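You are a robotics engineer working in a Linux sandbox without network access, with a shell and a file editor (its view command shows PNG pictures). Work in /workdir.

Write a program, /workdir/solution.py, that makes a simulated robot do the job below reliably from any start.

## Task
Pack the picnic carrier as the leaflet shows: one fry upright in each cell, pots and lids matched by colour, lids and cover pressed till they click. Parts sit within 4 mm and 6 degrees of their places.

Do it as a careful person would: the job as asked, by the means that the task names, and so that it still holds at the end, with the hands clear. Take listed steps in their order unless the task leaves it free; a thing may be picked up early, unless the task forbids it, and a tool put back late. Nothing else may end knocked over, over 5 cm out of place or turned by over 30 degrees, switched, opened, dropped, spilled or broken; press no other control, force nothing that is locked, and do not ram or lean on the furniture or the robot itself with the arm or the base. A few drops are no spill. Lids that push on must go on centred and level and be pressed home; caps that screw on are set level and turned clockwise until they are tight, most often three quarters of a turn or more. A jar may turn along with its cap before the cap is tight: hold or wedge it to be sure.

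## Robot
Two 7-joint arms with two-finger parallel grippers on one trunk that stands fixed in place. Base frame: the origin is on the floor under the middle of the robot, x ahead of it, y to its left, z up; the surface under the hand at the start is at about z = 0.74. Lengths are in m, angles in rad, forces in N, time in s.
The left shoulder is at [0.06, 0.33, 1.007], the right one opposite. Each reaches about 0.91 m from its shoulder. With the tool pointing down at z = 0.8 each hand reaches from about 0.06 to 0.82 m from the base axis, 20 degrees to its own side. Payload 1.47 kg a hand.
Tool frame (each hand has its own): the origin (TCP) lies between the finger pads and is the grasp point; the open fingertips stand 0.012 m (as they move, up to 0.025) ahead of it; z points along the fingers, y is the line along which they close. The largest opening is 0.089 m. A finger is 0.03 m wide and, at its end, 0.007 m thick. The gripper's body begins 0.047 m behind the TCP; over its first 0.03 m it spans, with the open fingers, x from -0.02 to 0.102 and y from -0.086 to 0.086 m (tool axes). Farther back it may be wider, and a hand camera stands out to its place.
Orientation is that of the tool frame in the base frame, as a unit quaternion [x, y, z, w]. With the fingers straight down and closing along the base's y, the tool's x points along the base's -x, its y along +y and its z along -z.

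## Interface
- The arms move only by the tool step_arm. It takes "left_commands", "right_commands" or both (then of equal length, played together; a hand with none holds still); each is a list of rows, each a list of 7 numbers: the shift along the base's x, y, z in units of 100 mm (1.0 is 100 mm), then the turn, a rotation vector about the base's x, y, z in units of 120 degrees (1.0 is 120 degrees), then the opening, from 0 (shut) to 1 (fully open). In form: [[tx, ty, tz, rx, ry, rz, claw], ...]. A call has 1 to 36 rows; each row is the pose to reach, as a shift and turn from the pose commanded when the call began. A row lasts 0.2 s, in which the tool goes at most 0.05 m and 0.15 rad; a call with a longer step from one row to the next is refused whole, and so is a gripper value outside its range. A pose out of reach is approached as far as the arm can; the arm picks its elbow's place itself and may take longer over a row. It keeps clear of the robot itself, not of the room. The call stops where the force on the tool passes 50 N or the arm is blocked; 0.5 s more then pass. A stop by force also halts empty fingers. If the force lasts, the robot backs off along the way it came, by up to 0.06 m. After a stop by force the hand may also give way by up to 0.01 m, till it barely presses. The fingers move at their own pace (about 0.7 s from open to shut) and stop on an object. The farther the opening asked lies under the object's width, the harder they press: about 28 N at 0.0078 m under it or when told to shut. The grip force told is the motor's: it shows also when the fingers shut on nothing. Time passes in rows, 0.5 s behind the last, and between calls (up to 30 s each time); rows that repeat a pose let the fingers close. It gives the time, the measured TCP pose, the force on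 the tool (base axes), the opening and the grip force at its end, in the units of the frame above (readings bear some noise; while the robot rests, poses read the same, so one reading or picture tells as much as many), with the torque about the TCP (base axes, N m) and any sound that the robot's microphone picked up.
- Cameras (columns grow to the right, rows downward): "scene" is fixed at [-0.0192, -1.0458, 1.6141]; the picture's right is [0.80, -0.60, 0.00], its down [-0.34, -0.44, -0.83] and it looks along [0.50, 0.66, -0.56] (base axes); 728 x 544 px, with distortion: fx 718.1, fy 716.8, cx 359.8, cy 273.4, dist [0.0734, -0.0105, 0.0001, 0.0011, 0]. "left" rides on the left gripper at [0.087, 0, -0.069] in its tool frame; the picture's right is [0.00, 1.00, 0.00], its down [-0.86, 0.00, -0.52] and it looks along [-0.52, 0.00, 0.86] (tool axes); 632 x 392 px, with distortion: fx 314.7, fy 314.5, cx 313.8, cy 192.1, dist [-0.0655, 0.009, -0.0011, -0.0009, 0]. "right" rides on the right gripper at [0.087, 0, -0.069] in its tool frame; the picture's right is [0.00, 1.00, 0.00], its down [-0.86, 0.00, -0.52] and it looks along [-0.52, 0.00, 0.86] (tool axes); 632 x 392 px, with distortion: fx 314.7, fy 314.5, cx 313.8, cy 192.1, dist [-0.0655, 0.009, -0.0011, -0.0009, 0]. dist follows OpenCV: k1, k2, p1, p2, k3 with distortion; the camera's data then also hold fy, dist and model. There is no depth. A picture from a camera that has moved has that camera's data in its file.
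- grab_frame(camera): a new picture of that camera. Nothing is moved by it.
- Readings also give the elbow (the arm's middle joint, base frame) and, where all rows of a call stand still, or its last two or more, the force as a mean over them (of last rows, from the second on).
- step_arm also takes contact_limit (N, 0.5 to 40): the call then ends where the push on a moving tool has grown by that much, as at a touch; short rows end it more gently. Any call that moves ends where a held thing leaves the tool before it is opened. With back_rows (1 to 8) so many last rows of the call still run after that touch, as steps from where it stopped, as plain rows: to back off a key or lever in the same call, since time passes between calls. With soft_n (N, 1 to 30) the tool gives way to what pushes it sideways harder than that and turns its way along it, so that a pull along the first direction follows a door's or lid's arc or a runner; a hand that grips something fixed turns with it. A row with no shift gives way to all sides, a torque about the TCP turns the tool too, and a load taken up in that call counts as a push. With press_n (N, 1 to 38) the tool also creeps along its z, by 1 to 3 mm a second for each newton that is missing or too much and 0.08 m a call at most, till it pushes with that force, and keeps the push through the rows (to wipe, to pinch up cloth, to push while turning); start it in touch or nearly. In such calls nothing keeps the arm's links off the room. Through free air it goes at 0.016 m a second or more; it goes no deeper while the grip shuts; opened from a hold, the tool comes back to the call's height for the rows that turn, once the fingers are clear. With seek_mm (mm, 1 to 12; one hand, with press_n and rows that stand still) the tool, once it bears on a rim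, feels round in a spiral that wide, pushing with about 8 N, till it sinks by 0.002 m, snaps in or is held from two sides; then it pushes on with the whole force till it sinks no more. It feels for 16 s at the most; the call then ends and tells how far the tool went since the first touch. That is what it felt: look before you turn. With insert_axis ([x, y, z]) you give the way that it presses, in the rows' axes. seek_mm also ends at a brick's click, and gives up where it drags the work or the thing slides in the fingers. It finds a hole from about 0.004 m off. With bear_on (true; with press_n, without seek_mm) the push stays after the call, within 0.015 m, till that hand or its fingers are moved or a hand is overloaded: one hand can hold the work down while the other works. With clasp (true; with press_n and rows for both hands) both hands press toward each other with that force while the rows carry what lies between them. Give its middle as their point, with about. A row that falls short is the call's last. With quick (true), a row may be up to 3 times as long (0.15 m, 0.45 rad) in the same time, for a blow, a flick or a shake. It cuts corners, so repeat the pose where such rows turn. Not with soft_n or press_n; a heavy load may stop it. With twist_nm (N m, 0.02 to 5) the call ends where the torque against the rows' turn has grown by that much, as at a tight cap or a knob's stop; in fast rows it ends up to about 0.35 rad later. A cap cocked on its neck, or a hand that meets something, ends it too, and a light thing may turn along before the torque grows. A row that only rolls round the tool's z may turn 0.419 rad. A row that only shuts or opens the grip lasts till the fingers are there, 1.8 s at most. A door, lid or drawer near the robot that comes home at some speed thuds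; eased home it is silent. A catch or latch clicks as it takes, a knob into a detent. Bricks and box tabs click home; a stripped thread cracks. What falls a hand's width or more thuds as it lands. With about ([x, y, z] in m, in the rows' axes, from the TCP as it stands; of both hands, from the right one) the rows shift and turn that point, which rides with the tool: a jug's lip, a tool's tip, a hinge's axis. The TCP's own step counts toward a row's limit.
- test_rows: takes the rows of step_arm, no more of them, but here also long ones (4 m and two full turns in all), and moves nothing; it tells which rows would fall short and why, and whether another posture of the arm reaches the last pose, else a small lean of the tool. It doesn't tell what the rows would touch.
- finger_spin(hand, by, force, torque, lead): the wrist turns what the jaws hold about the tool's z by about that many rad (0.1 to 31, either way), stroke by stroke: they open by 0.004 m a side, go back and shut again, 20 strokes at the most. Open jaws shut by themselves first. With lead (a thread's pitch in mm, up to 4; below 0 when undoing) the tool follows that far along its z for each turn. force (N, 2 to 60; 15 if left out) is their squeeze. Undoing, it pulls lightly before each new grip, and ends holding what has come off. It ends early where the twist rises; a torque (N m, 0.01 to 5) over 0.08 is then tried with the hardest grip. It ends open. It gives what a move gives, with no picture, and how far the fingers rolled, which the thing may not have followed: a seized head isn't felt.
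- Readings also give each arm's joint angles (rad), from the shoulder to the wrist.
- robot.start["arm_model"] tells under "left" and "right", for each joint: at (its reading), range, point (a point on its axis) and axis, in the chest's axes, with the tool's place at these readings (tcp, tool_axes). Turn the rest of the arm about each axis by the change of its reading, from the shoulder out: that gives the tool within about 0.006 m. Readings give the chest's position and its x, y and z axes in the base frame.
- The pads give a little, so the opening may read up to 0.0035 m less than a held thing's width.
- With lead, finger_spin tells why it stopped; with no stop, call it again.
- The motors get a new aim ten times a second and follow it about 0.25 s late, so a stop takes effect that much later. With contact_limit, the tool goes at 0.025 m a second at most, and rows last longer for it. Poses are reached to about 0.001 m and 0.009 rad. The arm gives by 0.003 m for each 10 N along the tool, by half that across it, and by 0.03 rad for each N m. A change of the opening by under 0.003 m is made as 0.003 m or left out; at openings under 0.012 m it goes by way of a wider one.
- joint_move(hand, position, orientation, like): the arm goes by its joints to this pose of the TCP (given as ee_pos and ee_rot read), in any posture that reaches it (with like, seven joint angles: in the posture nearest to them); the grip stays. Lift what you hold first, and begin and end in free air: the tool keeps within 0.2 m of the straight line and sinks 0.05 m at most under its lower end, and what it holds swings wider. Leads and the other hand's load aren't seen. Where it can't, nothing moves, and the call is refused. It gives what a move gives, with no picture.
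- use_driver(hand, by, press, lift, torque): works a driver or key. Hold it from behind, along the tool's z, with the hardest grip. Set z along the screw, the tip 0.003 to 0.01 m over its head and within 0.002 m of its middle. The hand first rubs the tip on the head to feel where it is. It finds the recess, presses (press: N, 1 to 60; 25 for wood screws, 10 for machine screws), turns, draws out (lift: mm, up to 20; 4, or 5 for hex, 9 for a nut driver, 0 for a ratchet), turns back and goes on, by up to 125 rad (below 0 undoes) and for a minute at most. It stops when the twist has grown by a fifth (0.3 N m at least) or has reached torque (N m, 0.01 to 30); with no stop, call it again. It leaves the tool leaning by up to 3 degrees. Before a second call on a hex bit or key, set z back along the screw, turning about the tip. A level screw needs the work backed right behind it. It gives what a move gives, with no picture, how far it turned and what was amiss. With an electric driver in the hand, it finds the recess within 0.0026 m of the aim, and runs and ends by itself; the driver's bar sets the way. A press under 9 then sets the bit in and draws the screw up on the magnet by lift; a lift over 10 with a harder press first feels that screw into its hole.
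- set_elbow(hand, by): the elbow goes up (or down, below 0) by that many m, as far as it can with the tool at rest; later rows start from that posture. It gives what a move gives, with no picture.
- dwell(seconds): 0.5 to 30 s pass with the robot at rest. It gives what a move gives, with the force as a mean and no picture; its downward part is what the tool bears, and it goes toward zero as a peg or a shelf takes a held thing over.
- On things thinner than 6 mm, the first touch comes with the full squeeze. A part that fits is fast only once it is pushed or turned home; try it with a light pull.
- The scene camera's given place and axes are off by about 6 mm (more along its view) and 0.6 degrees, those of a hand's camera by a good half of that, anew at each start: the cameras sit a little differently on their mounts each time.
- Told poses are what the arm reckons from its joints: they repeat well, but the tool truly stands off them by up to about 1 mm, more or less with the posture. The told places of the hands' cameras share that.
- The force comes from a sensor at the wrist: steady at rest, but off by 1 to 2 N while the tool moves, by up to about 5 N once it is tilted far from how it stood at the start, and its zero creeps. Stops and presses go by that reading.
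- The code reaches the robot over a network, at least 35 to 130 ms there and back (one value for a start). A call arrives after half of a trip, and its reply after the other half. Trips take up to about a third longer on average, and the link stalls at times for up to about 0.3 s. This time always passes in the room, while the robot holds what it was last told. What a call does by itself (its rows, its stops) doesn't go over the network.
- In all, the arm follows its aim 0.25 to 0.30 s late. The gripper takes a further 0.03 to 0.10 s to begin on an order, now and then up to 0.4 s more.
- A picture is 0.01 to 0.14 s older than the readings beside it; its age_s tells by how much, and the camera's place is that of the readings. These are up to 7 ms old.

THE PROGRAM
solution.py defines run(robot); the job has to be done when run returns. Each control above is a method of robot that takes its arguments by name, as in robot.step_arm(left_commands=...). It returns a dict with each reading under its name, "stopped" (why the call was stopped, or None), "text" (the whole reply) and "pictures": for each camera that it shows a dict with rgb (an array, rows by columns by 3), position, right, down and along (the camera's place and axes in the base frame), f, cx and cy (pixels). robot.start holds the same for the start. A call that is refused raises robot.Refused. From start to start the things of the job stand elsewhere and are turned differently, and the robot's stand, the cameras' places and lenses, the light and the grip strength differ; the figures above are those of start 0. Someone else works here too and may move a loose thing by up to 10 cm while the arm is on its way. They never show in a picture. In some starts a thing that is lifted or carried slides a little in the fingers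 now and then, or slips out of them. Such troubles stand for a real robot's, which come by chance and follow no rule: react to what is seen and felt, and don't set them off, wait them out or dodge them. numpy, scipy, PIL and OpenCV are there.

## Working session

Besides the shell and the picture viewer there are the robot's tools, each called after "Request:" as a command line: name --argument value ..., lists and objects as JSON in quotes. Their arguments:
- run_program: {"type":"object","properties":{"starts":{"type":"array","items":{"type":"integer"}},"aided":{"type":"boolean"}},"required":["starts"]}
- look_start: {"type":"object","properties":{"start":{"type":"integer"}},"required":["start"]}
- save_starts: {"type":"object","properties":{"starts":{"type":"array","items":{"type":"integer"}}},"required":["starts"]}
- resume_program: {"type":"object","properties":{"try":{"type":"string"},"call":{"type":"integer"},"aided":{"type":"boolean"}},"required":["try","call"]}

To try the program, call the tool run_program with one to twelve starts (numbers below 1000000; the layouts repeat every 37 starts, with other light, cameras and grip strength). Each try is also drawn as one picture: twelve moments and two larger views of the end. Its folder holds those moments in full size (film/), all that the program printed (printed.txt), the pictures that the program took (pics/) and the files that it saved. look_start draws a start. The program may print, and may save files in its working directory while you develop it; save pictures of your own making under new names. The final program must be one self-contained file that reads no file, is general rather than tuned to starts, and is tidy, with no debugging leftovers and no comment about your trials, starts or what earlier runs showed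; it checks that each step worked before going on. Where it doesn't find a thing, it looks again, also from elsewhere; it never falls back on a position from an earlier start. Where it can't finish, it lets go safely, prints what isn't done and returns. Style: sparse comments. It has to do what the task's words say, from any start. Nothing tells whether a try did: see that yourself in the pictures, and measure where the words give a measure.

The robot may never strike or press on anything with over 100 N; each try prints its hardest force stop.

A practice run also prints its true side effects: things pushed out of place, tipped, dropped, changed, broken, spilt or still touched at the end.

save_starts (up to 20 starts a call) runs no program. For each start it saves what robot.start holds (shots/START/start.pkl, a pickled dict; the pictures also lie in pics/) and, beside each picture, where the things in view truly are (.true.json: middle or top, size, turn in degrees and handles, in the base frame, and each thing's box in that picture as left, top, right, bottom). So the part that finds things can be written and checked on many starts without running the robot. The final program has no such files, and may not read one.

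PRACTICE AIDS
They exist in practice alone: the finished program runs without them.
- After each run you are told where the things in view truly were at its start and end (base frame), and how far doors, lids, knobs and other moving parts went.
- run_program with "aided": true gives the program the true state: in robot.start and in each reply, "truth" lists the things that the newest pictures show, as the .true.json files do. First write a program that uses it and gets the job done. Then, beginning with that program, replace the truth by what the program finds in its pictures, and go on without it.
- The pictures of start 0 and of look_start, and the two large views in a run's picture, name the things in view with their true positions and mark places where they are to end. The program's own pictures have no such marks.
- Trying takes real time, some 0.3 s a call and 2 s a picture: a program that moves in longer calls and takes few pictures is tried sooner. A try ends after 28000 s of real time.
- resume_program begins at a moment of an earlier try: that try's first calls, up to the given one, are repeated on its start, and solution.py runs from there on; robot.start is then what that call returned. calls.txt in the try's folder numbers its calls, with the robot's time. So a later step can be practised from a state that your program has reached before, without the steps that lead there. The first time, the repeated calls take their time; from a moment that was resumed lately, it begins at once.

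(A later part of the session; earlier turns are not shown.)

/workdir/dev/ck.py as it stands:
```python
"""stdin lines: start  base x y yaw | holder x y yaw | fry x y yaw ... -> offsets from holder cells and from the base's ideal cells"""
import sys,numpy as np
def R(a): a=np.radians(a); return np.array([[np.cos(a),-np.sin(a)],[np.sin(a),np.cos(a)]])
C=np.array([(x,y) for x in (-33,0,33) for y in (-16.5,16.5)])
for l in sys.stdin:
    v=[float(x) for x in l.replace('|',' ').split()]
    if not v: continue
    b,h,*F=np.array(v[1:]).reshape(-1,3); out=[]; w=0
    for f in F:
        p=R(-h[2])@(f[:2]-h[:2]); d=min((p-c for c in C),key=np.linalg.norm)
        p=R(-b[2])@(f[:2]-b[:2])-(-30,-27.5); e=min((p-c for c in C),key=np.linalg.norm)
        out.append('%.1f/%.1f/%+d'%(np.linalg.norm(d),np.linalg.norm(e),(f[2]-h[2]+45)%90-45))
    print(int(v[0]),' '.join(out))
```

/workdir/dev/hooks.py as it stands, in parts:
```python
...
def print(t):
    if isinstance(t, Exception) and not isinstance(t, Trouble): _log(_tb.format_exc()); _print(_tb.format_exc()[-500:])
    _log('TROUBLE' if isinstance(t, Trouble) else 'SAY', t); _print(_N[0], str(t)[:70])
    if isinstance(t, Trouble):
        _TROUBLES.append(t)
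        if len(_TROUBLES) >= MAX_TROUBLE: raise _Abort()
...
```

Request:
run_program --starts '[296,297,298,299,300,301,302,303,304,305,306,307]'

```text
start 296: the program ran to its end; ended at 1153 s after 673 calls; force stops 0; side effects: none; picture: runs/049_start296/film.png
truly, at the start (base frame, m): carrier base middle [0.651, 0.017, 0.754], turned 90.0 degrees; mayonnaise pot middle [0.499, -0.277, 0.761], turned -90.0 degrees; horseradish pot middle [0.567, -0.292, 0.761], turned -140.0 degrees; mustard pot middle [0.537, -0.12, 0.761], turned -112.0 degrees; ice pack middle [0.475, 0.304, 0.771], turned 134.0 degrees; parmesan shaker middle [0.659, -0.137, 0.773], turned 143.0 degrees; fry holder middle [0.492, 0.139, 0.765], turned 144.0 degrees; long divider middle [0.728, 0.172, 0.771], turned -104.0 degrees; short divider middle [0.69, 0.182, 0.771], turned -104.0 degrees; short divider middle [0.651, 0.191, 0.771], turned -104.0 degrees; zucchini fry middle [0.6, 0.409, 0.762], turned -72.0 degrees; zucchini fry middle [0.611, 0.369, 0.762], turned -79.0 degrees; zucchini fry middle [0.623, 0.32, 0.762], turned -73.0 degrees; zucchini fry middle [0.704, 0.44, 0.762], turned -77.0 degrees; zucchini fry middle [0.716, 0.391, 0.762], turned -71.0 degrees; zucchini fry middle [0.727, 0.349, 0.762], turned -75.0 degrees
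truly, at the end (base frame, m): carrier base middle [0.603, 0.024, 0.754], turned 89.0 degrees; mayonnaise pot middle [0.565, -0.031, 0.767], turned 70.0 degrees; mustard pot middle [0.568, 0.079, 0.767], turned -98.0 degrees; ice pack middle [0.608, 0.077, 0.777], turned 89.0 degrees; parmesan shaker middle [0.646, 0.077, 0.779], turned 112.0 degrees; fry holder middle [0.629, -0.007, 0.771], turned 89.0 degrees; long divider middle [0.629, -0.007, 0.775], turned -91.0 degrees; short divider middle [0.63, 0.009, 0.775], turned -1.0 degrees; short divider middle [0.629, -0.024, 0.775], turned 179.0 degrees; zucchini fry middle [0.647, -0.006, 0.788], turned -90.0 degrees; zucchini fry middle [0.648, 0.026, 0.788], turned -2.0 degrees; zucchini fry middle [0.613, -0.007, 0.788], turned 180.0 degrees; zucchini fry middle [0.615, 0.025, 0.788], turned -1.0 degrees; zucchini fry middle [0.646, -0.042, 0.788], turned -92.0 degrees; zucchini fry middle [0.614, -0.038, 0.788], turned -1.0 degrees; white pot lid middle [0.565, -0.031, 0.786], turned -32.0 degrees
the white pot left the fingers
the carrier is packed

start 297: the program ran to its end; ended at 1143 s after 667 calls; force stops 0; side effects: none; picture: runs/049_start297/film.png
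truly, at the start (base frame, m): carrier base middle [0.533, -0.048, 0.754], turned -98.0 degrees; mayonnaise pot middle [0.424, -0.294, 0.761], turned -79.0 degrees; horseradish pot middle [0.43, -0.433, 0.761], turned -113.0 degrees; mustard pot middle [0.567, -0.208, 0.761], turned -85.0 degrees; ice pack middle [0.362, 0.225, 0.771], turned -64.0 degrees; parmesan shaker middle [0.38, -0.14, 0.773], turned 112.0 degrees; fry holder middle [0.37, 0.042, 0.765], turned -118.0 degrees; long divider middle [0.555, 0.118, 0.771], turned -89.0 degrees; short divider middle [0.515, 0.117, 0.771], turned -89.0 degrees; short divider middle [0.475, 0.117, 0.771], turned -89.0 degrees; zucchini fry middle [0.562, 0.343, 0.762], turned -77.0 degrees; zucchini fry middle [0.569, 0.302, 0.762], turned -84.0 degrees; zucchini fry middle [0.577, 0.253, 0.762], turned -78.0 degrees; zucchini fry middle [0.667, 0.364, 0.762], turned -82.0 degrees; zucchini fry middle [0.676, 0.315, 0.762], turned -76.0 degrees; zucchini fry middle [0.683, 0.272, 0.762], turned -80.0 degrees
truly, at the end (base frame, m): carrier base middle [0.539, -0.047, 0.754], turned -97.0 degrees; horseradish pot middle [0.576, -0.052, 0.767], turned -76.0 degrees; mustard pot middle [0.569, -0.106, 0.767], turned -78.0 degrees; ice pack middle [0.528, -0.1, 0.777], turned -99.0 degrees; parmesan shaker middle [0.492, -0.096, 0.779], turned 119.0 degrees; fry holder middle [0.517, -0.014, 0.771], turned 83.0 degrees; long divider middle [0.518, -0.014, 0.775], turned -97.0 degrees; short divider middle [0.52, 0.003, 0.775], turned -7.0 degrees; short divider middle [0.515, -0.031, 0.775], turned -8.0 degrees; zucchini fry middle [0.533, -0.016, 0.788], turned -97.0 degrees; zucchini fry middle [0.501, -0.012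, 0.788], turned -97.0 degrees; zucchini fry middle [0.505, 0.021, 0.788], turned 173.0 degrees; zucchini fry middle [0.496, -0.044, 0.788], turned 83.0 degrees; zucchini fry middle [0.537, 0.017, 0.788], turned -97.0 degrees; zucchini fry middle [0.528, -0.049, 0.788], turned 173.0 degrees; white pot lid middle [0.583, 0.002, 0.786], turned 57.0 degrees
something is in the way of the purple lid
the carrier is packed

start 298: the program ran to its end; ended at 1053 s after 566 calls; force stops 0; side effects: none; picture: runs/049_start298/film.png
truly, at the start (base frame, m): carrier base middle [0.658, -0.049, 0.754], turned -92.0 degrees; mayonnaise pot middle [0.558, -0.229, 0.761], turned -69.0 degrees; horseradish pot middle [0.632, -0.357, 0.761], turned 52.0 degrees; mustard pot middle [0.793, -0.079, 0.761], turned 96.0 degrees; ice pack middle [0.476, 0.244, 0.771], turned -135.0 degrees; parmesan shaker middle [0.788, -0.016, 0.773], turned -127.0 degrees; fry holder middle [0.51, 0.095, 0.765], turned 122.0 degrees; long divider middle [0.691, 0.142, 0.771], turned -90.0 degrees; short divider middle [0.651, 0.142, 0.771], turned -90.0 degrees; short divider middle [0.611, 0.142, 0.771], turned -90.0 degrees; zucchini fry middle [0.622, 0.388, 0.762], turned -100.0 degrees; zucchini fry middle [0.613, 0.347, 0.762], turned -107.0 degrees; zucchini fry middle [0.602, 0.299, 0.762], turned -101.0 degrees; zucchini fry middle [0.728, 0.367, 0.762], turned -105.0 degrees; zucchini fry middle [0.717, 0.318, 0.762], turned -99.0 degrees; zucchini fry middle [0.707, 0.276, 0.762], turned -103.0 degrees
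truly, at the end (base frame, m): carrier base middle [0.664, -0.045, 0.754], turned -93.0 degrees; mayonnaise pot middle [0.704, 0.008, 0.767], turned -117.0 degrees; horseradish pot middle [0.7, -0.047, 0.767], turned 79.0 degrees; mustard pot middle [0.697, -0.102, 0.767], turned 108.0 degrees; ice pack middle [0.658, -0.098, 0.777], turned 87.0 degrees; parmesan shaker middle [0.621, -0.096, 0.779], turned -129.0 degrees; fry holder middle [0.638, -0.013, 0.771], turned 86.0 degrees; long divider middle [0.638, -0.014, 0.775], turned -94.0 degrees; short divider middle [0.638, 0.003, 0.775], turned -4.0 degrees; short divider middle [0.636, -0.03, 0.775], turned -4.0 degrees; zucchini fry middle [0.62, -0.046, 0.788], turned 177.0 degrees; zucchini fry middle [0.621, -0.014, 0.788], turned -90.0 degrees; zucchini fry middle [0.654, -0.014, 0.788], turned -4.0 degrees; zucchini fry middle [0.653, -0.046, 0.788], turned -5.0 degrees; zucchini fry middle [0.623, 0.022, 0.788], turned -4.0 degrees; zucchini fry middle [0.657, 0.019, 0.788], turned -4.0 degrees
the carrier is packed

start 299: the program ran to its end; ended at 1081 s after 608 calls; force stops 0; side effects: none; picture: runs/049_start299/film.png
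truly, at the start (base frame, m): carrier base middle [0.616, -0.156, 0.754], turned 92.0 degrees; mayonnaise pot middle [0.654, -0.322, 0.761], turned -116.0 degrees; horseradish pot middle [0.567, -0.413, 0.761], turned -156.0 degrees; mustard pot middle [0.537, -0.33, 0.761], turned 54.0 degrees; ice pack middle [0.435, 0.256, 0.771], turned -94.0 degrees; parmesan shaker middle [0.567, -0.512, 0.773], turned 30.0 degrees; fry holder middle [0.463, 0.064, 0.765], turned -135.0 degrees; long divider middle [0.642, 0.079, 0.771], turned -87.0 degrees; short divider middle [0.602, 0.077, 0.771], turned -87.0 degrees; short divider middle [0.562, 0.075, 0.771], turned -87.0 degrees; zucchini fry middle [0.596, 0.281, 0.762], turned -68.0 degrees; zucchini fry middle [0.609, 0.242, 0.762], turned -75.0 degrees; zucchini fry middle [0.626, 0.194, 0.762], turned -69.0 degrees; zucchini fry middle [0.697, 0.319, 0.762], turned -73.0 degrees; zucchini fry middle [0.713, 0.272, 0.762], turned -67.0 degrees; zucchini fry middle [0.727, 0.231, 0.762], turned -71.0 degrees
truly, at the end (base frame, m): carrier base middle [0.506, -0.106, 0.754], turned 91.0 degrees; mayonnaise pot middle [0.471, -0.162, 0.767], turned -116.0 degrees; mustard pot middle [0.469, -0.052, 0.767], turned 68.0 degrees; ice pack middle [0.51, -0.053, 0.777], turned 91.0 degrees; parmesan shaker middle [0.547, -0.052, 0.779], turned 75.0 degrees; fry holder middle [0.535, -0.137, 0.771], turned -89.0 degrees; long divider middle [0.536, -0.137, 0.775], turned -89.0 degrees; short divider middle [0.536, -0.153, 0.775], turned -179.0 degrees; short divider middle [0.535, -0.12, 0.775], turned -179.0 degrees; zucchini fry middle [0.552, -0.136, 0.788], turned -88.0 degrees; zucchini fry middle [0.552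, -0.17, 0.788], turned -179.0 degrees; zucchini fry middle [0.518, -0.136, 0.788], turned 1.0 degrees; zucchini fry middle [0.551, -0.103, 0.788], turned 1.0 degrees; zucchini fry middle [0.518, -0.103, 0.788], turned -88.0 degrees; zucchini fry middle [0.519, -0.17, 0.788], turned -179.0 degrees; white pot lid middle [0.471, -0.162, 0.786], turned -37.0 degrees
the carrier is packed

start 300: the program ran to its end; ended at 1270 s after 703 calls; force stops 0; side effects: none; picture: runs/049_start300/film.png
truly, at the start (base frame, m): carrier base middle [0.681, -0.044, 0.754], turned 79.0 degrees; mayonnaise pot middle [0.583, -0.273, 0.761], turned -97.0 degrees; horseradish pot middle [0.601, -0.442, 0.761], turned -28.0 degrees; mustard pot middle [0.612, -0.195, 0.761], turned 16.0 degrees; ice pack middle [0.573, 0.212, 0.771], turned 71.0 degrees; parmesan shaker middle [0.647, -0.306, 0.773], turned -77.0 degrees; fry holder middle [0.513, -0.09, 0.765], turned 105.0 degrees; long divider middle [0.746, 0.122, 0.771], turned -95.0 degrees; short divider middle [0.706, 0.126, 0.771], turned -95.0 degrees; short divider middle [0.666, 0.129, 0.771], turned -95.0 degrees; zucchini fry middle [0.757, 0.33, 0.762], turned -91.0 degrees; zucchini fry middle [0.754, 0.289, 0.762], turned -98.0 degrees; zucchini fry middle [0.751, 0.239, 0.762], turned -92.0 degrees; zucchini fry middle [0.865, 0.326, 0.762], turned -96.0 degrees; zucchini fry middle [0.862, 0.276, 0.762], turned -90.0 degrees; zucchini fry middle [0.858, 0.233, 0.762], turned -94.0 degrees
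truly, at the end (base frame, m): carrier base middle [0.566, -0.034, 0.754], turned 79.0 degrees; mayonnaise pot middle [0.519, -0.081, 0.767], turned -79.0 degrees; horseradish pot middle [0.53, -0.027, 0.767], turned -9.0 degrees; mustard pot middle [0.541, 0.027, 0.767], turned 34.0 degrees; ice pack middle [0.58, 0.017, 0.777], turned 78.0 degrees; parmesan shaker middle [0.618, 0.01, 0.779], turned -115.0 degrees; fry holder middle [0.587, -0.069, 0.771], turned -102.0 degrees; long divider middle [0.587, -0.069, 0.775], turned -102.0 degrees; short divider middle [0.591, -0.052, 0.775], turned -13.0 degrees; short divider middle [0.583, -0.085, 0.775], turned 167.0 degrees; zucchini fry middle [0.577, -0.034, 0.788], turned -10.0 degrees; zucchini fry middle [0.61, -0.041, 0.788], turned -13.0 degrees; zucchini fry middle [0.603, -0.073, 0.788], turned -13.0 degrees; zucchini fry middle [0.596, -0.106, 0.788], turned -13.0 degrees; zucchini fry middle [0.572, -0.064, 0.788], turned -11.0 degrees; zucchini fry middle [0.564, -0.097, 0.788], turned 77.0 degrees
the grip on the holder missed
the fry left the fingers
the fry left the fingers
the carrier is packed

start 301: the program ran to its end; ended at 979 s after 549 calls; force stops 0; side effects: none; picture: runs/049_start301/film.png
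truly, at the start (base frame, m): carrier base middle [0.523, 0.013, 0.754], turned 19.0 degrees; mayonnaise pot middle [0.646, -0.154, 0.761], turned -72.0 degrees; horseradish pot middle [0.557, -0.277, 0.761], turned -35.0 degrees; mustard pot middle [0.58, -0.172, 0.761], turned -94.0 degrees; ice pack middle [0.459, 0.31, 0.771], turned 1.0 degrees; parmesan shaker middle [0.671, 0.012, 0.773], turned -22.0 degrees; fry holder middle [0.455, 0.178, 0.765], turned -94.0 degrees; long divider middle [0.648, 0.201, 0.771], turned -92.0 degrees; short divider middle [0.608, 0.203, 0.771], turned -92.0 degrees; short divider middle [0.568, 0.204, 0.771], turned -92.0 degrees; zucchini fry middle [0.643, 0.41, 0.762], turned -94.0 degrees; zucchini fry middle [0.638, 0.369, 0.762], turned -101.0 degrees; zucchini fry middle [0.631, 0.319, 0.762], turned -95.0 degrees; zucchini fry middle [0.751, 0.399, 0.762], turned -99.0 degrees; zucchini fry middle [0.744, 0.35, 0.762], turned -93.0 degrees; zucchini fry middle [0.739, 0.307, 0.762], turned -97.0 degrees
truly, at the end (base frame, m): carrier base middle [0.529, 0.019, 0.754], turned 18.0 degrees; mustard pot middle [0.57, 0.072, 0.767], turned -29.0 degrees; ice pack middle [0.581, 0.032, 0.777], turned 18.0 degrees; parmesan shaker middle [0.594, -0.002, 0.779], turned -18.0 degrees; fry holder middle [0.51, -0.017, 0.771], turned -162.0 degrees; long divider middle [0.511, -0.018, 0.775], turned -162.0 degrees; short divider middle [0.495, -0.023, 0.775], turned 108.0 degrees; short divider middle [0.526, -0.013, 0.775], turned -71.0 degrees; zucchini fry middle [0.483, -0.044, 0.788], turned 108.0 degrees; zucchini fry middle [0.537, 0.009, 0.788], turned 109.0 degrees; zucchini fry middle [0.504, -0.001, 0.788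], turned -71.0 degrees; zucchini fry middle [0.473, -0.012, 0.788], turned 109.0 degrees; zucchini fry middle [0.546, -0.022, 0.788], turned -71.0 degrees; zucchini fry middle [0.514, -0.033, 0.788], turned -71.0 degrees; white pot lid middle [0.465, 0.036, 0.786], turned -125.0 degrees; purple pot lid middle [0.518, 0.054, 0.786], turned -151.0 degrees
the grip on the yellow pot missed
the carrier is packed

start 302: the program ran to its end; ended at 1061 s after 603 calls; force stops 0; side effects: none; picture: runs/049_start302/film.png
truly, at the start (base frame, m): carrier base middle [0.635, -0.004, 0.754], turned -9.0 degrees; mayonnaise pot middle [0.512, -0.293, 0.761], turned -147.0 degrees; horseradish pot middle [0.593, -0.262, 0.761], turned 162.0 degrees; mustard pot middle [0.72, -0.138, 0.761], turned -88.0 degrees; ice pack middle [0.445, 0.277, 0.771], turned -112.0 degrees; parmesan shaker middle [0.492, -0.021, 0.773], turned 41.0 degrees; fry holder middle [0.451, 0.136, 0.765], turned -149.0 degrees; long divider middle [0.737, 0.162, 0.771], turned -87.0 degrees; short divider middle [0.697, 0.16, 0.771], turned -87.0 degrees; short divider middle [0.657, 0.158, 0.771], turned -87.0 degrees; zucchini fry middle [0.605, 0.443, 0.762], turned -88.0 degrees; zucchini fry middle [0.604, 0.402, 0.762], turned -95.0 degrees; zucchini fry middle [0.604, 0.352, 0.762], turned -89.0 degrees; zucchini fry middle [0.713, 0.445, 0.762], turned -93.0 degrees; zucchini fry middle [0.712, 0.395, 0.762], turned -87.0 degrees; zucchini fry middle [0.712, 0.352, 0.762], turned -91.0 degrees
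truly, at the end (base frame, m): carrier base middle [0.643, 0.001, 0.754], turned -9.0 degrees; mayonnaise pot middle [0.595, 0.047, 0.767], turned -123.0 degrees; horseradish pot middle [0.649, 0.038, 0.767], turned -163.0 degrees; mustard pot middle [0.704, 0.029, 0.767], turned -172.0 degrees; ice pack middle [0.697, -0.011, 0.777], turned -9.0 degrees; parmesan shaker middle [0.69, -0.047, 0.779], turned 31.0 degrees; fry holder middle [0.61, -0.022, 0.771], turned 171.0 degrees; long divider middle [0.611, -0.022, 0.775], turned 171.0 degrees; short divider middle [0.626, -0.025, 0.775], turned -99.0 degrees; short divider middle [0.594, -0.019, 0.775], turned -98.0 degrees; zucchini fry middle [0.608, -0.037, 0.788], turned 170.0 degrees; zucchini fry middle [0.58, -0.001, 0.788], turned -99.0 degrees; zucchini fry middle [0.613, -0.006, 0.788], turned -9.0 degrees; zucchini fry middle [0.64, -0.041, 0.788], turned -10.0 degrees; zucchini fry middle [0.575, -0.034, 0.788], turned -10.0 degrees; zucchini fry middle [0.644, -0.011, 0.788], turned -9.0 degrees
the carrier is packed

start 303: the program ran to its end; ended at 1019 s after 558 calls; force stops 0; side effects: none; picture: runs/049_start303/film.png
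truly, at the start (base frame, m): carrier base middle [0.698, -0.093, 0.754], turned -85.0 degrees; mayonnaise pot middle [0.761, -0.34, 0.761], turned -102.0 degrees; horseradish pot middle [0.645, -0.376, 0.761], turned -102.0 degrees; mustard pot middle [0.665, -0.239, 0.761], turned -139.0 degrees; ice pack middle [0.627, 0.048, 0.771], turned -2.0 degrees; parmesan shaker middle [0.573, -0.174, 0.773], turned -28.0 degrees; fry holder middle [0.545, -0.052, 0.765], turned -102.0 degrees; long divider middle [0.825, 0.096, 0.771], turned -100.0 degrees; short divider middle [0.786, 0.103, 0.771], turned -100.0 degrees; short divider middle [0.746, 0.11, 0.771], turned -100.0 degrees; zucchini fry middle [0.605, 0.298, 0.762], turned -82.0 degrees; zucchini fry middle [0.609, 0.257, 0.762], turned -89.0 degrees; zucchini fry middle [0.613, 0.207, 0.762], turned -83.0 degrees; zucchini fry middle [0.712, 0.311, 0.762], turned -87.0 degrees; zucchini fry middle [0.717, 0.261, 0.762], turned -81.0 degrees; zucchini fry middle [0.72, 0.218, 0.762], turned -85.0 degrees
truly, at the end (base frame, m): carrier base middle [0.656, -0.045, 0.754], turned -84.0 degrees; horseradish pot middle [0.693, -0.041, 0.767], turned -35.0 degrees; mustard pot middle [0.699, -0.096, 0.767], turned -132.0 degrees; ice pack middle [0.659, -0.1, 0.777], turned -84.0 degrees; parmesan shaker middle [0.621, -0.102, 0.779], turned -23.0 degrees; fry holder middle [0.626, -0.019, 0.771], turned 96.0 degrees; long divider middle [0.627, -0.018, 0.775], turned -84.0 degrees; short divider middle [0.625, -0.002, 0.775], turned 6.0 degrees; short divider middle [0.628, -0.034, 0.775], turned -174.0 degrees; zucchini fry middle [0.644, -0.016, 0.788], turned -84.0 degrees; zucchini fry middle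 [0.638, 0.015, 0.788], turned 7.0 degrees; zucchini fry middle [0.613, -0.054, 0.788], turned -174.0 degrees; zucchini fry middle [0.605, 0.014, 0.788], turned 6.0 degrees; zucchini fry middle [0.609, -0.019, 0.788], turned 7.0 degrees; zucchini fry middle [0.646, -0.05, 0.788], turned -172.0 degrees; white pot lid middle [0.687, 0.013, 0.786], turned 10.0 degrees
the carrier is packed

start 304: the program ran to its end; ended at 1076 s after 568 calls; force stops 0; side effects: none; picture: runs/049_start304/film.png
truly, at the start (base frame, m): carrier base middle [0.604, 0.095, 0.754], turned 12.0 degrees; mayonnaise pot middle [0.656, -0.077, 0.761], turned -120.0 degrees; horseradish pot middle [0.499, -0.123, 0.761], turned -136.0 degrees; mustard pot middle [0.584, -0.075, 0.761], turned 90.0 degrees; ice pack middle [0.439, 0.444, 0.771], turned 168.0 degrees; parmesan shaker middle [0.717, -0.147, 0.773], turned -142.0 degrees; fry holder middle [0.471, 0.293, 0.765], turned 12.0 degrees; long divider middle [0.668, 0.283, 0.771], turned -108.0 degrees; short divider middle [0.629, 0.295, 0.771], turned -108.0 degrees; short divider middle [0.591, 0.307, 0.771], turned -108.0 degrees; zucchini fry middle [0.596, 0.51, 0.762], turned -79.0 degrees; zucchini fry middle [0.602, 0.47, 0.762], turned -86.0 degrees; zucchini fry middle [0.609, 0.42, 0.762], turned -80.0 degrees; zucchini fry middle [0.702, 0.53, 0.762], turned -84.0 degrees; zucchini fry middle [0.709, 0.48, 0.762], turned -78.0 degrees; zucchini fry middle [0.716, 0.437, 0.762], turned -82.0 degrees
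truly, at the end (base frame, m): carrier base middle [0.612, 0.097, 0.754], turned 12.0 degrees; horseradish pot middle [0.604, 0.133, 0.767], turned -95.0 degrees; mustard pot middle [0.659, 0.144, 0.767], turned 116.0 degrees; ice pack middle [0.665, 0.104, 0.777], turned 11.0 degrees; parmesan shaker middle [0.674, 0.069, 0.779], turned -130.0 degrees; fry holder middle [0.588, 0.063, 0.771], turned 12.0 degrees; long divider middle [0.588, 0.063, 0.775], turned -168.0 degrees; short divider middle [0.572, 0.06, 0.775], turned 102.0 degrees; short divider middle [0.604, 0.066, 0.775], turned -78.0 degrees; zucchini fry middle [0.585, 0.08, 0.788], turned 11.0 degrees; zucchini fry middle [0.592, 0.047, 0.788], turned 102.0 degrees; zucchini fry middle [0.558, 0.041, 0.788], turned 101.0 degrees; zucchini fry middle [0.553, 0.075, 0.788], turned 11.0 degrees; zucchini fry middle [0.624, 0.055, 0.788], turned 101.0 degrees; zucchini fry middle [0.618, 0.086, 0.788], turned 12.0 degrees; white pot lid middle [0.551, 0.122, 0.786], turned 120.0 degrees
the carrier is packed

start 305: the program ran to its end; ended at 1029 s after 575 calls; force stops 0; side effects: none; picture: runs/049_start305/film.png
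truly, at the start (base frame, m): carrier base middle [0.637, -0.02, 0.754], turned -130.0 degrees; mayonnaise pot middle [0.592, -0.2, 0.761], turned -114.0 degrees; horseradish pot middle [0.62, -0.419, 0.761], turned 105.0 degrees; mustard pot middle [0.692, -0.214, 0.761], turned 52.0 degrees; ice pack middle [0.468, 0.221, 0.771], turned -111.0 degrees; parmesan shaker middle [0.763, -0.226, 0.773], turned 15.0 degrees; fry holder middle [0.573, 0.195, 0.765], turned -94.0 degrees; long divider middle [0.748, 0.164, 0.771], turned -85.0 degrees; short divider middle [0.708, 0.161, 0.771], turned -85.0 degrees; short divider middle [0.669, 0.157, 0.771], turned -85.0 degrees; zucchini fry middle [0.591, 0.437, 0.762], turned -105.0 degrees; zucchini fry middle [0.578, 0.397, 0.762], turned -112.0 degrees; zucchini fry middle [0.563, 0.35, 0.762], turned -106.0 degrees; zucchini fry middle [0.695, 0.407, 0.762], turned -110.0 degrees; zucchini fry middle [0.68, 0.359, 0.762], turned -104.0 degrees; zucchini fry middle [0.666, 0.318, 0.762], turned -108.0 degrees
truly, at the end (base frame, m): carrier base middle [0.646, -0.015, 0.754], turned -129.0 degrees; mayonnaise pot middle [0.71, 0.004, 0.767], turned -153.0 degrees; horseradish pot middle [0.675, -0.039, 0.767], turned 141.0 degrees; mustard pot middle [0.641, -0.081, 0.767], turned 58.0 degrees; ice pack middle [0.61, -0.054, 0.777], turned -129.0 degrees; parmesan shaker middle [0.582, -0.03, 0.779], turned 36.0 degrees; fry holder middle [0.645, 0.025, 0.771], turned -129.0 degrees; long divider middle [0.646, 0.026, 0.775], turned -130.0 degrees; short divider middle [0.656, 0.038, 0.775], turned -40.0 degrees; short divider middle [0.635, 0.013, 0.775], turned -39.0 degrees; zucchini fry middle [0.659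, 0.014, 0.788], turned 141.0 degrees; zucchini fry middle [0.612, 0.01, 0.788], turned -39.0 degrees; zucchini fry middle [0.631, 0.035, 0.788], turned -130.0 degrees; zucchini fry middle [0.678, 0.039, 0.788], turned 141.0 degrees; zucchini fry middle [0.637, -0.012, 0.788], turned 140.0 degrees; zucchini fry middle [0.653, 0.062, 0.788], turned -39.0 degrees
the carrier is packed

start 306: the program ran to its end; ended at 1077 s after 626 calls; force stops 0; side effects: none; picture: runs/049_start306/film.png
truly, at the start (base frame, m): carrier base middle [0.651, 0.014, 0.754], turned -98.0 degrees; mayonnaise pot middle [0.554, -0.227, 0.761], turned -84.0 degrees; horseradish pot middle [0.576, -0.345, 0.761], turned -99.0 degrees; mustard pot middle [0.635, -0.144, 0.761], turned -83.0 degrees; ice pack middle [0.529, 0.34, 0.771], turned -11.0 degrees; parmesan shaker middle [0.792, -0.014, 0.773], turned -151.0 degrees; fry holder middle [0.569, 0.212, 0.765], turned -102.0 degrees; long divider middle [0.747, 0.218, 0.771], turned -70.0 degrees; short divider middle [0.71, 0.205, 0.771], turned -70.0 degrees; short divider middle [0.672, 0.191, 0.771], turned -70.0 degrees; zucchini fry middle [0.685, 0.424, 0.762], turned -78.0 degrees; zucchini fry middle [0.691, 0.383, 0.762], turned -85.0 degrees; zucchini fry middle [0.699, 0.334, 0.762], turned -79.0 degrees; zucchini fry middle [0.791, 0.443, 0.762], turned -83.0 degrees; zucchini fry middle [0.799, 0.394, 0.762], turned -77.0 degrees; zucchini fry middle [0.805, 0.351, 0.762], turned -81.0 degrees
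truly, at the end (base frame, m): carrier base middle [0.656, 0.013, 0.754], turned -98.0 degrees; mayonnaise pot middle [0.7, 0.062, 0.767], turned -138.0 degrees; horseradish pot middle [0.693, 0.007, 0.767], turned -64.0 degrees; mustard pot middle [0.684, -0.047, 0.767], turned -77.0 degrees; ice pack middle [0.645, -0.041, 0.777], turned -98.0 degrees; parmesan shaker middle [0.609, -0.035, 0.779], turned -157.0 degrees; fry holder middle [0.634, 0.045, 0.771], turned 82.0 degrees; long divider middle [0.634, 0.045, 0.775], turned -98.0 degrees; short divider middle [0.637, 0.061, 0.775], turned -8.0 degrees; short divider middle [0.632, 0.029, 0.775], turned -8.0 degrees; zucchini fry middle [0.618, 0.047, 0.788], turned -9.0 degrees; zucchini fry middle [0.655, 0.077, 0.788], turned -8.0 degrees; zucchini fry middle [0.612, 0.014, 0.788], turned 171.0 degrees; zucchini fry middle [0.622, 0.081, 0.788], turned -9.0 degrees; zucchini fry middle [0.644, 0.011, 0.788], turned -8.0 degrees; zucchini fry middle [0.65, 0.042, 0.788], turned -8.0 degrees
the fry is not where it was
the carrier is packed

start 307: the program ran to its end; ended at 1037 s after 591 calls; force stops 0; side effects: none; picture: runs/049_start307/film.png
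truly, at the start (base frame, m): carrier base middle [0.656, 0.067, 0.754], turned 97.0 degrees; mayonnaise pot middle [0.602, -0.159, 0.761], turned -86.0 degrees; horseradish pot middle [0.621, -0.268, 0.761], turned 29.0 degrees; mustard pot middle [0.676, -0.109, 0.761], turned 86.0 degrees; ice pack middle [0.478, 0.293, 0.771], turned -53.0 degrees; parmesan shaker middle [0.784, -0.04, 0.773], turned 14.0 degrees; fry holder middle [0.506, 0.077, 0.765], turned 108.0 degrees; long divider middle [0.66, 0.263, 0.771], turned -87.0 degrees; short divider middle [0.62, 0.261, 0.771], turned -87.0 degrees; short divider middle [0.58, 0.259, 0.771], turned -87.0 degrees; zucchini fry middle [0.594, 0.47, 0.762], turned -79.0 degrees; zucchini fry middle [0.6, 0.429, 0.762], turned -86.0 degrees; zucchini fry middle [0.607, 0.38, 0.762], turned -80.0 degrees; zucchini fry middle [0.701, 0.489, 0.762], turned -84.0 degrees; zucchini fry middle [0.708, 0.439, 0.762], turned -78.0 degrees; zucchini fry middle [0.714, 0.396, 0.762], turned -82.0 degrees
truly, at the end (base frame, m): carrier base middle [0.664, 0.07, 0.754], turned 97.0 degrees; mayonnaise pot middle [0.634, 0.011, 0.767], turned -80.0 degrees; horseradish pot middle [0.628, 0.066, 0.767], turned 51.0 degrees; mustard pot middle [0.62, 0.12, 0.767], turned 91.0 degrees; ice pack middle [0.661, 0.123, 0.777], turned -83.0 degrees; parmesan shaker middle [0.698, 0.128, 0.779], turned 35.0 degrees; fry holder middle [0.696, 0.044, 0.771], turned -83.0 degrees; long divider middle [0.696, 0.044, 0.775], turned 97.0 degrees; short divider middle [0.694, 0.061, 0.775], turned 7.0 degrees; short divider middle [0.698, 0.028, 0.775], turned -173.0 degrees; zucchini fry middle [0.712, 0.045, 0.788], turned -84.0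 degrees; zucchini fry middle [0.707, 0.081, 0.788], turned 7.0 degrees; zucchini fry middle [0.679, 0.042, 0.788], turned -83.0 degrees; zucchini fry middle [0.675, 0.075, 0.788], turned 8.0 degrees; zucchini fry middle [0.717, 0.012, 0.788], turned 7.0 degrees; zucchini fry middle [0.683, 0.009, 0.788], turned 8.0 degrees
the yellow pot left the fingers
the carrier is packed
```

```bash
cd /workdir && cp solution.py tmp/final_049.py
python dev/ck.py <<'E'
296 603 24 89 629 -7 89 647 -6 -90 648 26 -2 613 -7 180 615 25 -1 646 -42 -92 614 -38 -1
297 539 -47 -97 517 -14 83 533 -16 -97 501 -12 -97 505 21 173 496 -44 83 537 17 -97 528 -49 173
298 664 -45 -93 638 -13 86 620 -46 177 621 -14 -90 654 -14 -4 653 -46 -5 623 22 -4 657 19 -4
299 506 -106 91 535 -137 -89 552 -136 -88 552 -170 -179 518 -136 1 551 -103 1 518 -103 -88 519 -170 -179
300 566 -34 79 587 -69 -102 577 -34 -10 610 -41 -13 603 -73 -13 596 -106 -13 572 -64 -11 564 -97 77
301 529 19 18 510 -17 -162 483 -44 108 537 9 109 504 -1 -71 473 -12 109 546 -22 -71 514 -33 -71
302 643 1 -9 610 -22 171 608 -37 170 580 -1 -99 613 -6 -9 640 -41 -10 575 -34 -10 644 -11 -9
303 656 -45 -84 626 -19 96 644 -16 -84 638 15 7 613 -54 -174 605 14 6 609 -19 7 646 -50 -172
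304 612 97 12 588 63 12 585 80 11 592 47 102 558 41 101 553 75 11 624 55 101 618 86 12
305 646 -15 -129 645 25 -129 659 14 141 612 10 -39 631 35 -130 678 39 141 637 -12 140 653 62 -39
306 656 13 -98 634 45 82 618 47 -9 655 77 -8 612 14 171 622 81 -9 644 11 -8 650 42 -8
307 664 70 97 696 44 -83 712 45 -84 707 81 7 679 42 -83 675 75 8 717 12 7 683 9 8
E
python - <<'E'
import numpy as np
def R(a): a=np.radians(a); return np.array([[np.cos(a),-np.sin(a)],[np.sin(a),np.cos(a)]])
# base | white | purple | yellow | ice | shaker | holder   (None where not listed)
D={296:((603,24,89),(565,-31),None,(568,79),(608,77),(646,77),(629,-7)),
297:((539,-47,-97),(583,2),(576,-52),(569,-106),(528,-100),(492,-96),(517,-14)),
298:((664,-45,-93),(704,8),(700,-47),(697,-102),(658,-98),(621,-96),(638,-13)),
299:((506,-106,91),(471,-162),None,(469,-52),(510,-53),(547,-52),(535,-137)),
300:((566,-34,79),(519,-81),(530,-27),(541,27),(580,17),(618,10),(587,-69)),
301:((529,19,18),(465,36),(518,54),(570,72),(581,32),(594,-2),(510,-17)),
302:((643,1,-9),(595,47),(649,38),(704,29),(697,-11),(690,-47),(610,-22)),
303:((656,-45,-84),(687,13),(693,-41),(699,-96),(659,-100),(621,-102),(626,-19)),
304:((612,97,12),(551,122),(604,133),(659,144),(665,104),(674,69),(588,63)),
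305:((646,-15,-129),(710,4),(675,-39),(641,-81),(610,-54),(582,-30),(645,25)),
306:((656,13,-98),(700,62),(693,7),(684,-47),(645,-41),(609,-35),(634,45)),
307:((664,70,97),(634,11),(628,66),(620,120),(661,123),(698,128),(696,44))}
S=[(-55,37),(0,37),(55,37),(53.5,-3.5),(53.5,-40.5),(-30,-27.5)]
for k,(b,*P) in D.items():
    print(k,[None if p is None else round(float(np.linalg.norm(R(-b[2])@(np.array(p)-b[:2])-s)),1) for p,s in zip(P,S)])
E
python - <<'E'
import cv2,numpy as np,glob
ims=[]
for s in range(296,308):
    f=sorted(glob.glob(f'/workdir/runs/049_start{s}/film/11_*.png'))[0]; im=cv2.imread(f)
    h=cv2.cvtColor(im,cv2.COLOR_BGR2HSV); m=((abs(h[...,0].astype(int)-88)<8)&(h[...,1]>110)&(h[...,2]>40)).astype(np.uint8)
    m=cv2.dilate(m,np.ones((9,9))); n,l,st,c=cv2.connectedComponentsWithStats(m); k=1+st[1:,4].argmax(); x,y=c[k].astype(int)
    im=cv2.copyMakeBorder(im,100,100,100,100,0)[y+100-85:y+100+65,x+100-80:x+100+80]
    im=cv2.resize(np.clip(im*1.35,0,255).astype(np.uint8),None,fx=2.3,fy=2.3,interpolation=cv2.INTER_CUBIC); cv2.putText(im,str(s),(4,18),0,.6,(0,0,255),2); ims.append(im)
cv2.imwrite('/workdir/tmp/o.png',np.vstack([np.hstack(ims[i:i+4]) for i in (0,4,8)]))
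E
```

```text
296 2.0/0.9/+1 1.9/1.0/-1 0.6/0.9/+1 2.3/2.0/+0 2.0/2.2/-1 2.7/1.6/+0
297 0.4/1.3/+0 0.4/2.0/+0 0.4/2.0/+0 1.0/1.2/+0 0.5/1.2/+0 1.4/0.5/+0
298 1.4/0.3/+1 2.2/1.4/+4 0.5/0.7/+0 1.4/1.4/-1 1.3/1.8/+0 0.3/0.9/+0
299 0.9/1.7/+1 0.3/2.0/+0 1.4/0.5/+0 0.7/1.3/+0 1.3/1.1/+1 0.3/1.5/+0
300 1.0/0.9/+2 0.8/1.6/-1 0.6/1.2/-1 1.3/2.1/-1 1.9/1.8/+1 0.8/1.2/-1
301 1.3/1.7/+0 0.7/1.8/+1 1.0/0.3/+1 0.7/1.2/+1 0.7/0.6/+1 1.1/0.9/+1
302 1.4/1.7/-1 0.5/1.4/+0 0.5/1.6/+0 2.5/2.1/-1 0.9/1.8/-1 1.2/0.7/+0
303 2.0/2.1/+0 1.1/1.6/+1 0.5/1.5/+0 2.2/1.1/+0 1.8/0.8/+1 0.2/1.1/+2
304 1.0/0.1/-1 0.6/0.8/+0 1.5/1.5/-1 2.8/1.9/-1 1.3/0.4/-1 1.2/1.2/+0
305 1.3/2.9/+0 0.6/2.1/+0 1.2/1.1/-1 1.4/2.1/+0 1.0/2.1/-1 1.0/1.6/+0
306 0.5/2.3/-1 1.6/1.1/+0 1.2/2.2/-1 1.1/1.0/-1 2.0/0.9/+0 0.8/2.4/+0
307 1.1/0.9/-1 2.6/2.7/+0 0.6/0.6/+0 0.7/0.8/+1 1.4/1.8/+0 0.7/0.4/+1
296 [0.7, None, 1.2, 0.7, 1.6, 1.1]
297 [1.2, 0.6, 0.1, 1.1, 0.9, 1.6]
298 [0.2, 1.0, 1.1, 0.4, 0.4, 0.6]
299 [1.1, None, 1.0, 1.5, 1.5, 1.8]
300 [0.2, 0.3, 0.8, 0.9, 2.2, 0.4]
301 [1.2, 0.5, 0.8, 0.2, 1.9, 1.2]
302 [1.0, 0.5, 0.9, 1.7, 0.6, 1.1]
303 [0.6, 0.2, 0.5, 1.7, 0.5, 1.1]
304 [0.5, 0.4, 1.1, 0.7, 1.3, 0.9]
305 [0.8, 0.8, 0.9, 0.5, 1.6, 1.6]
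306 [0.4, 0.9, 1.1, 1.5, 0.9, 1.9]
307 [0.1, 0.9, 0.6, 0.5, 0.3, 1.1]
```

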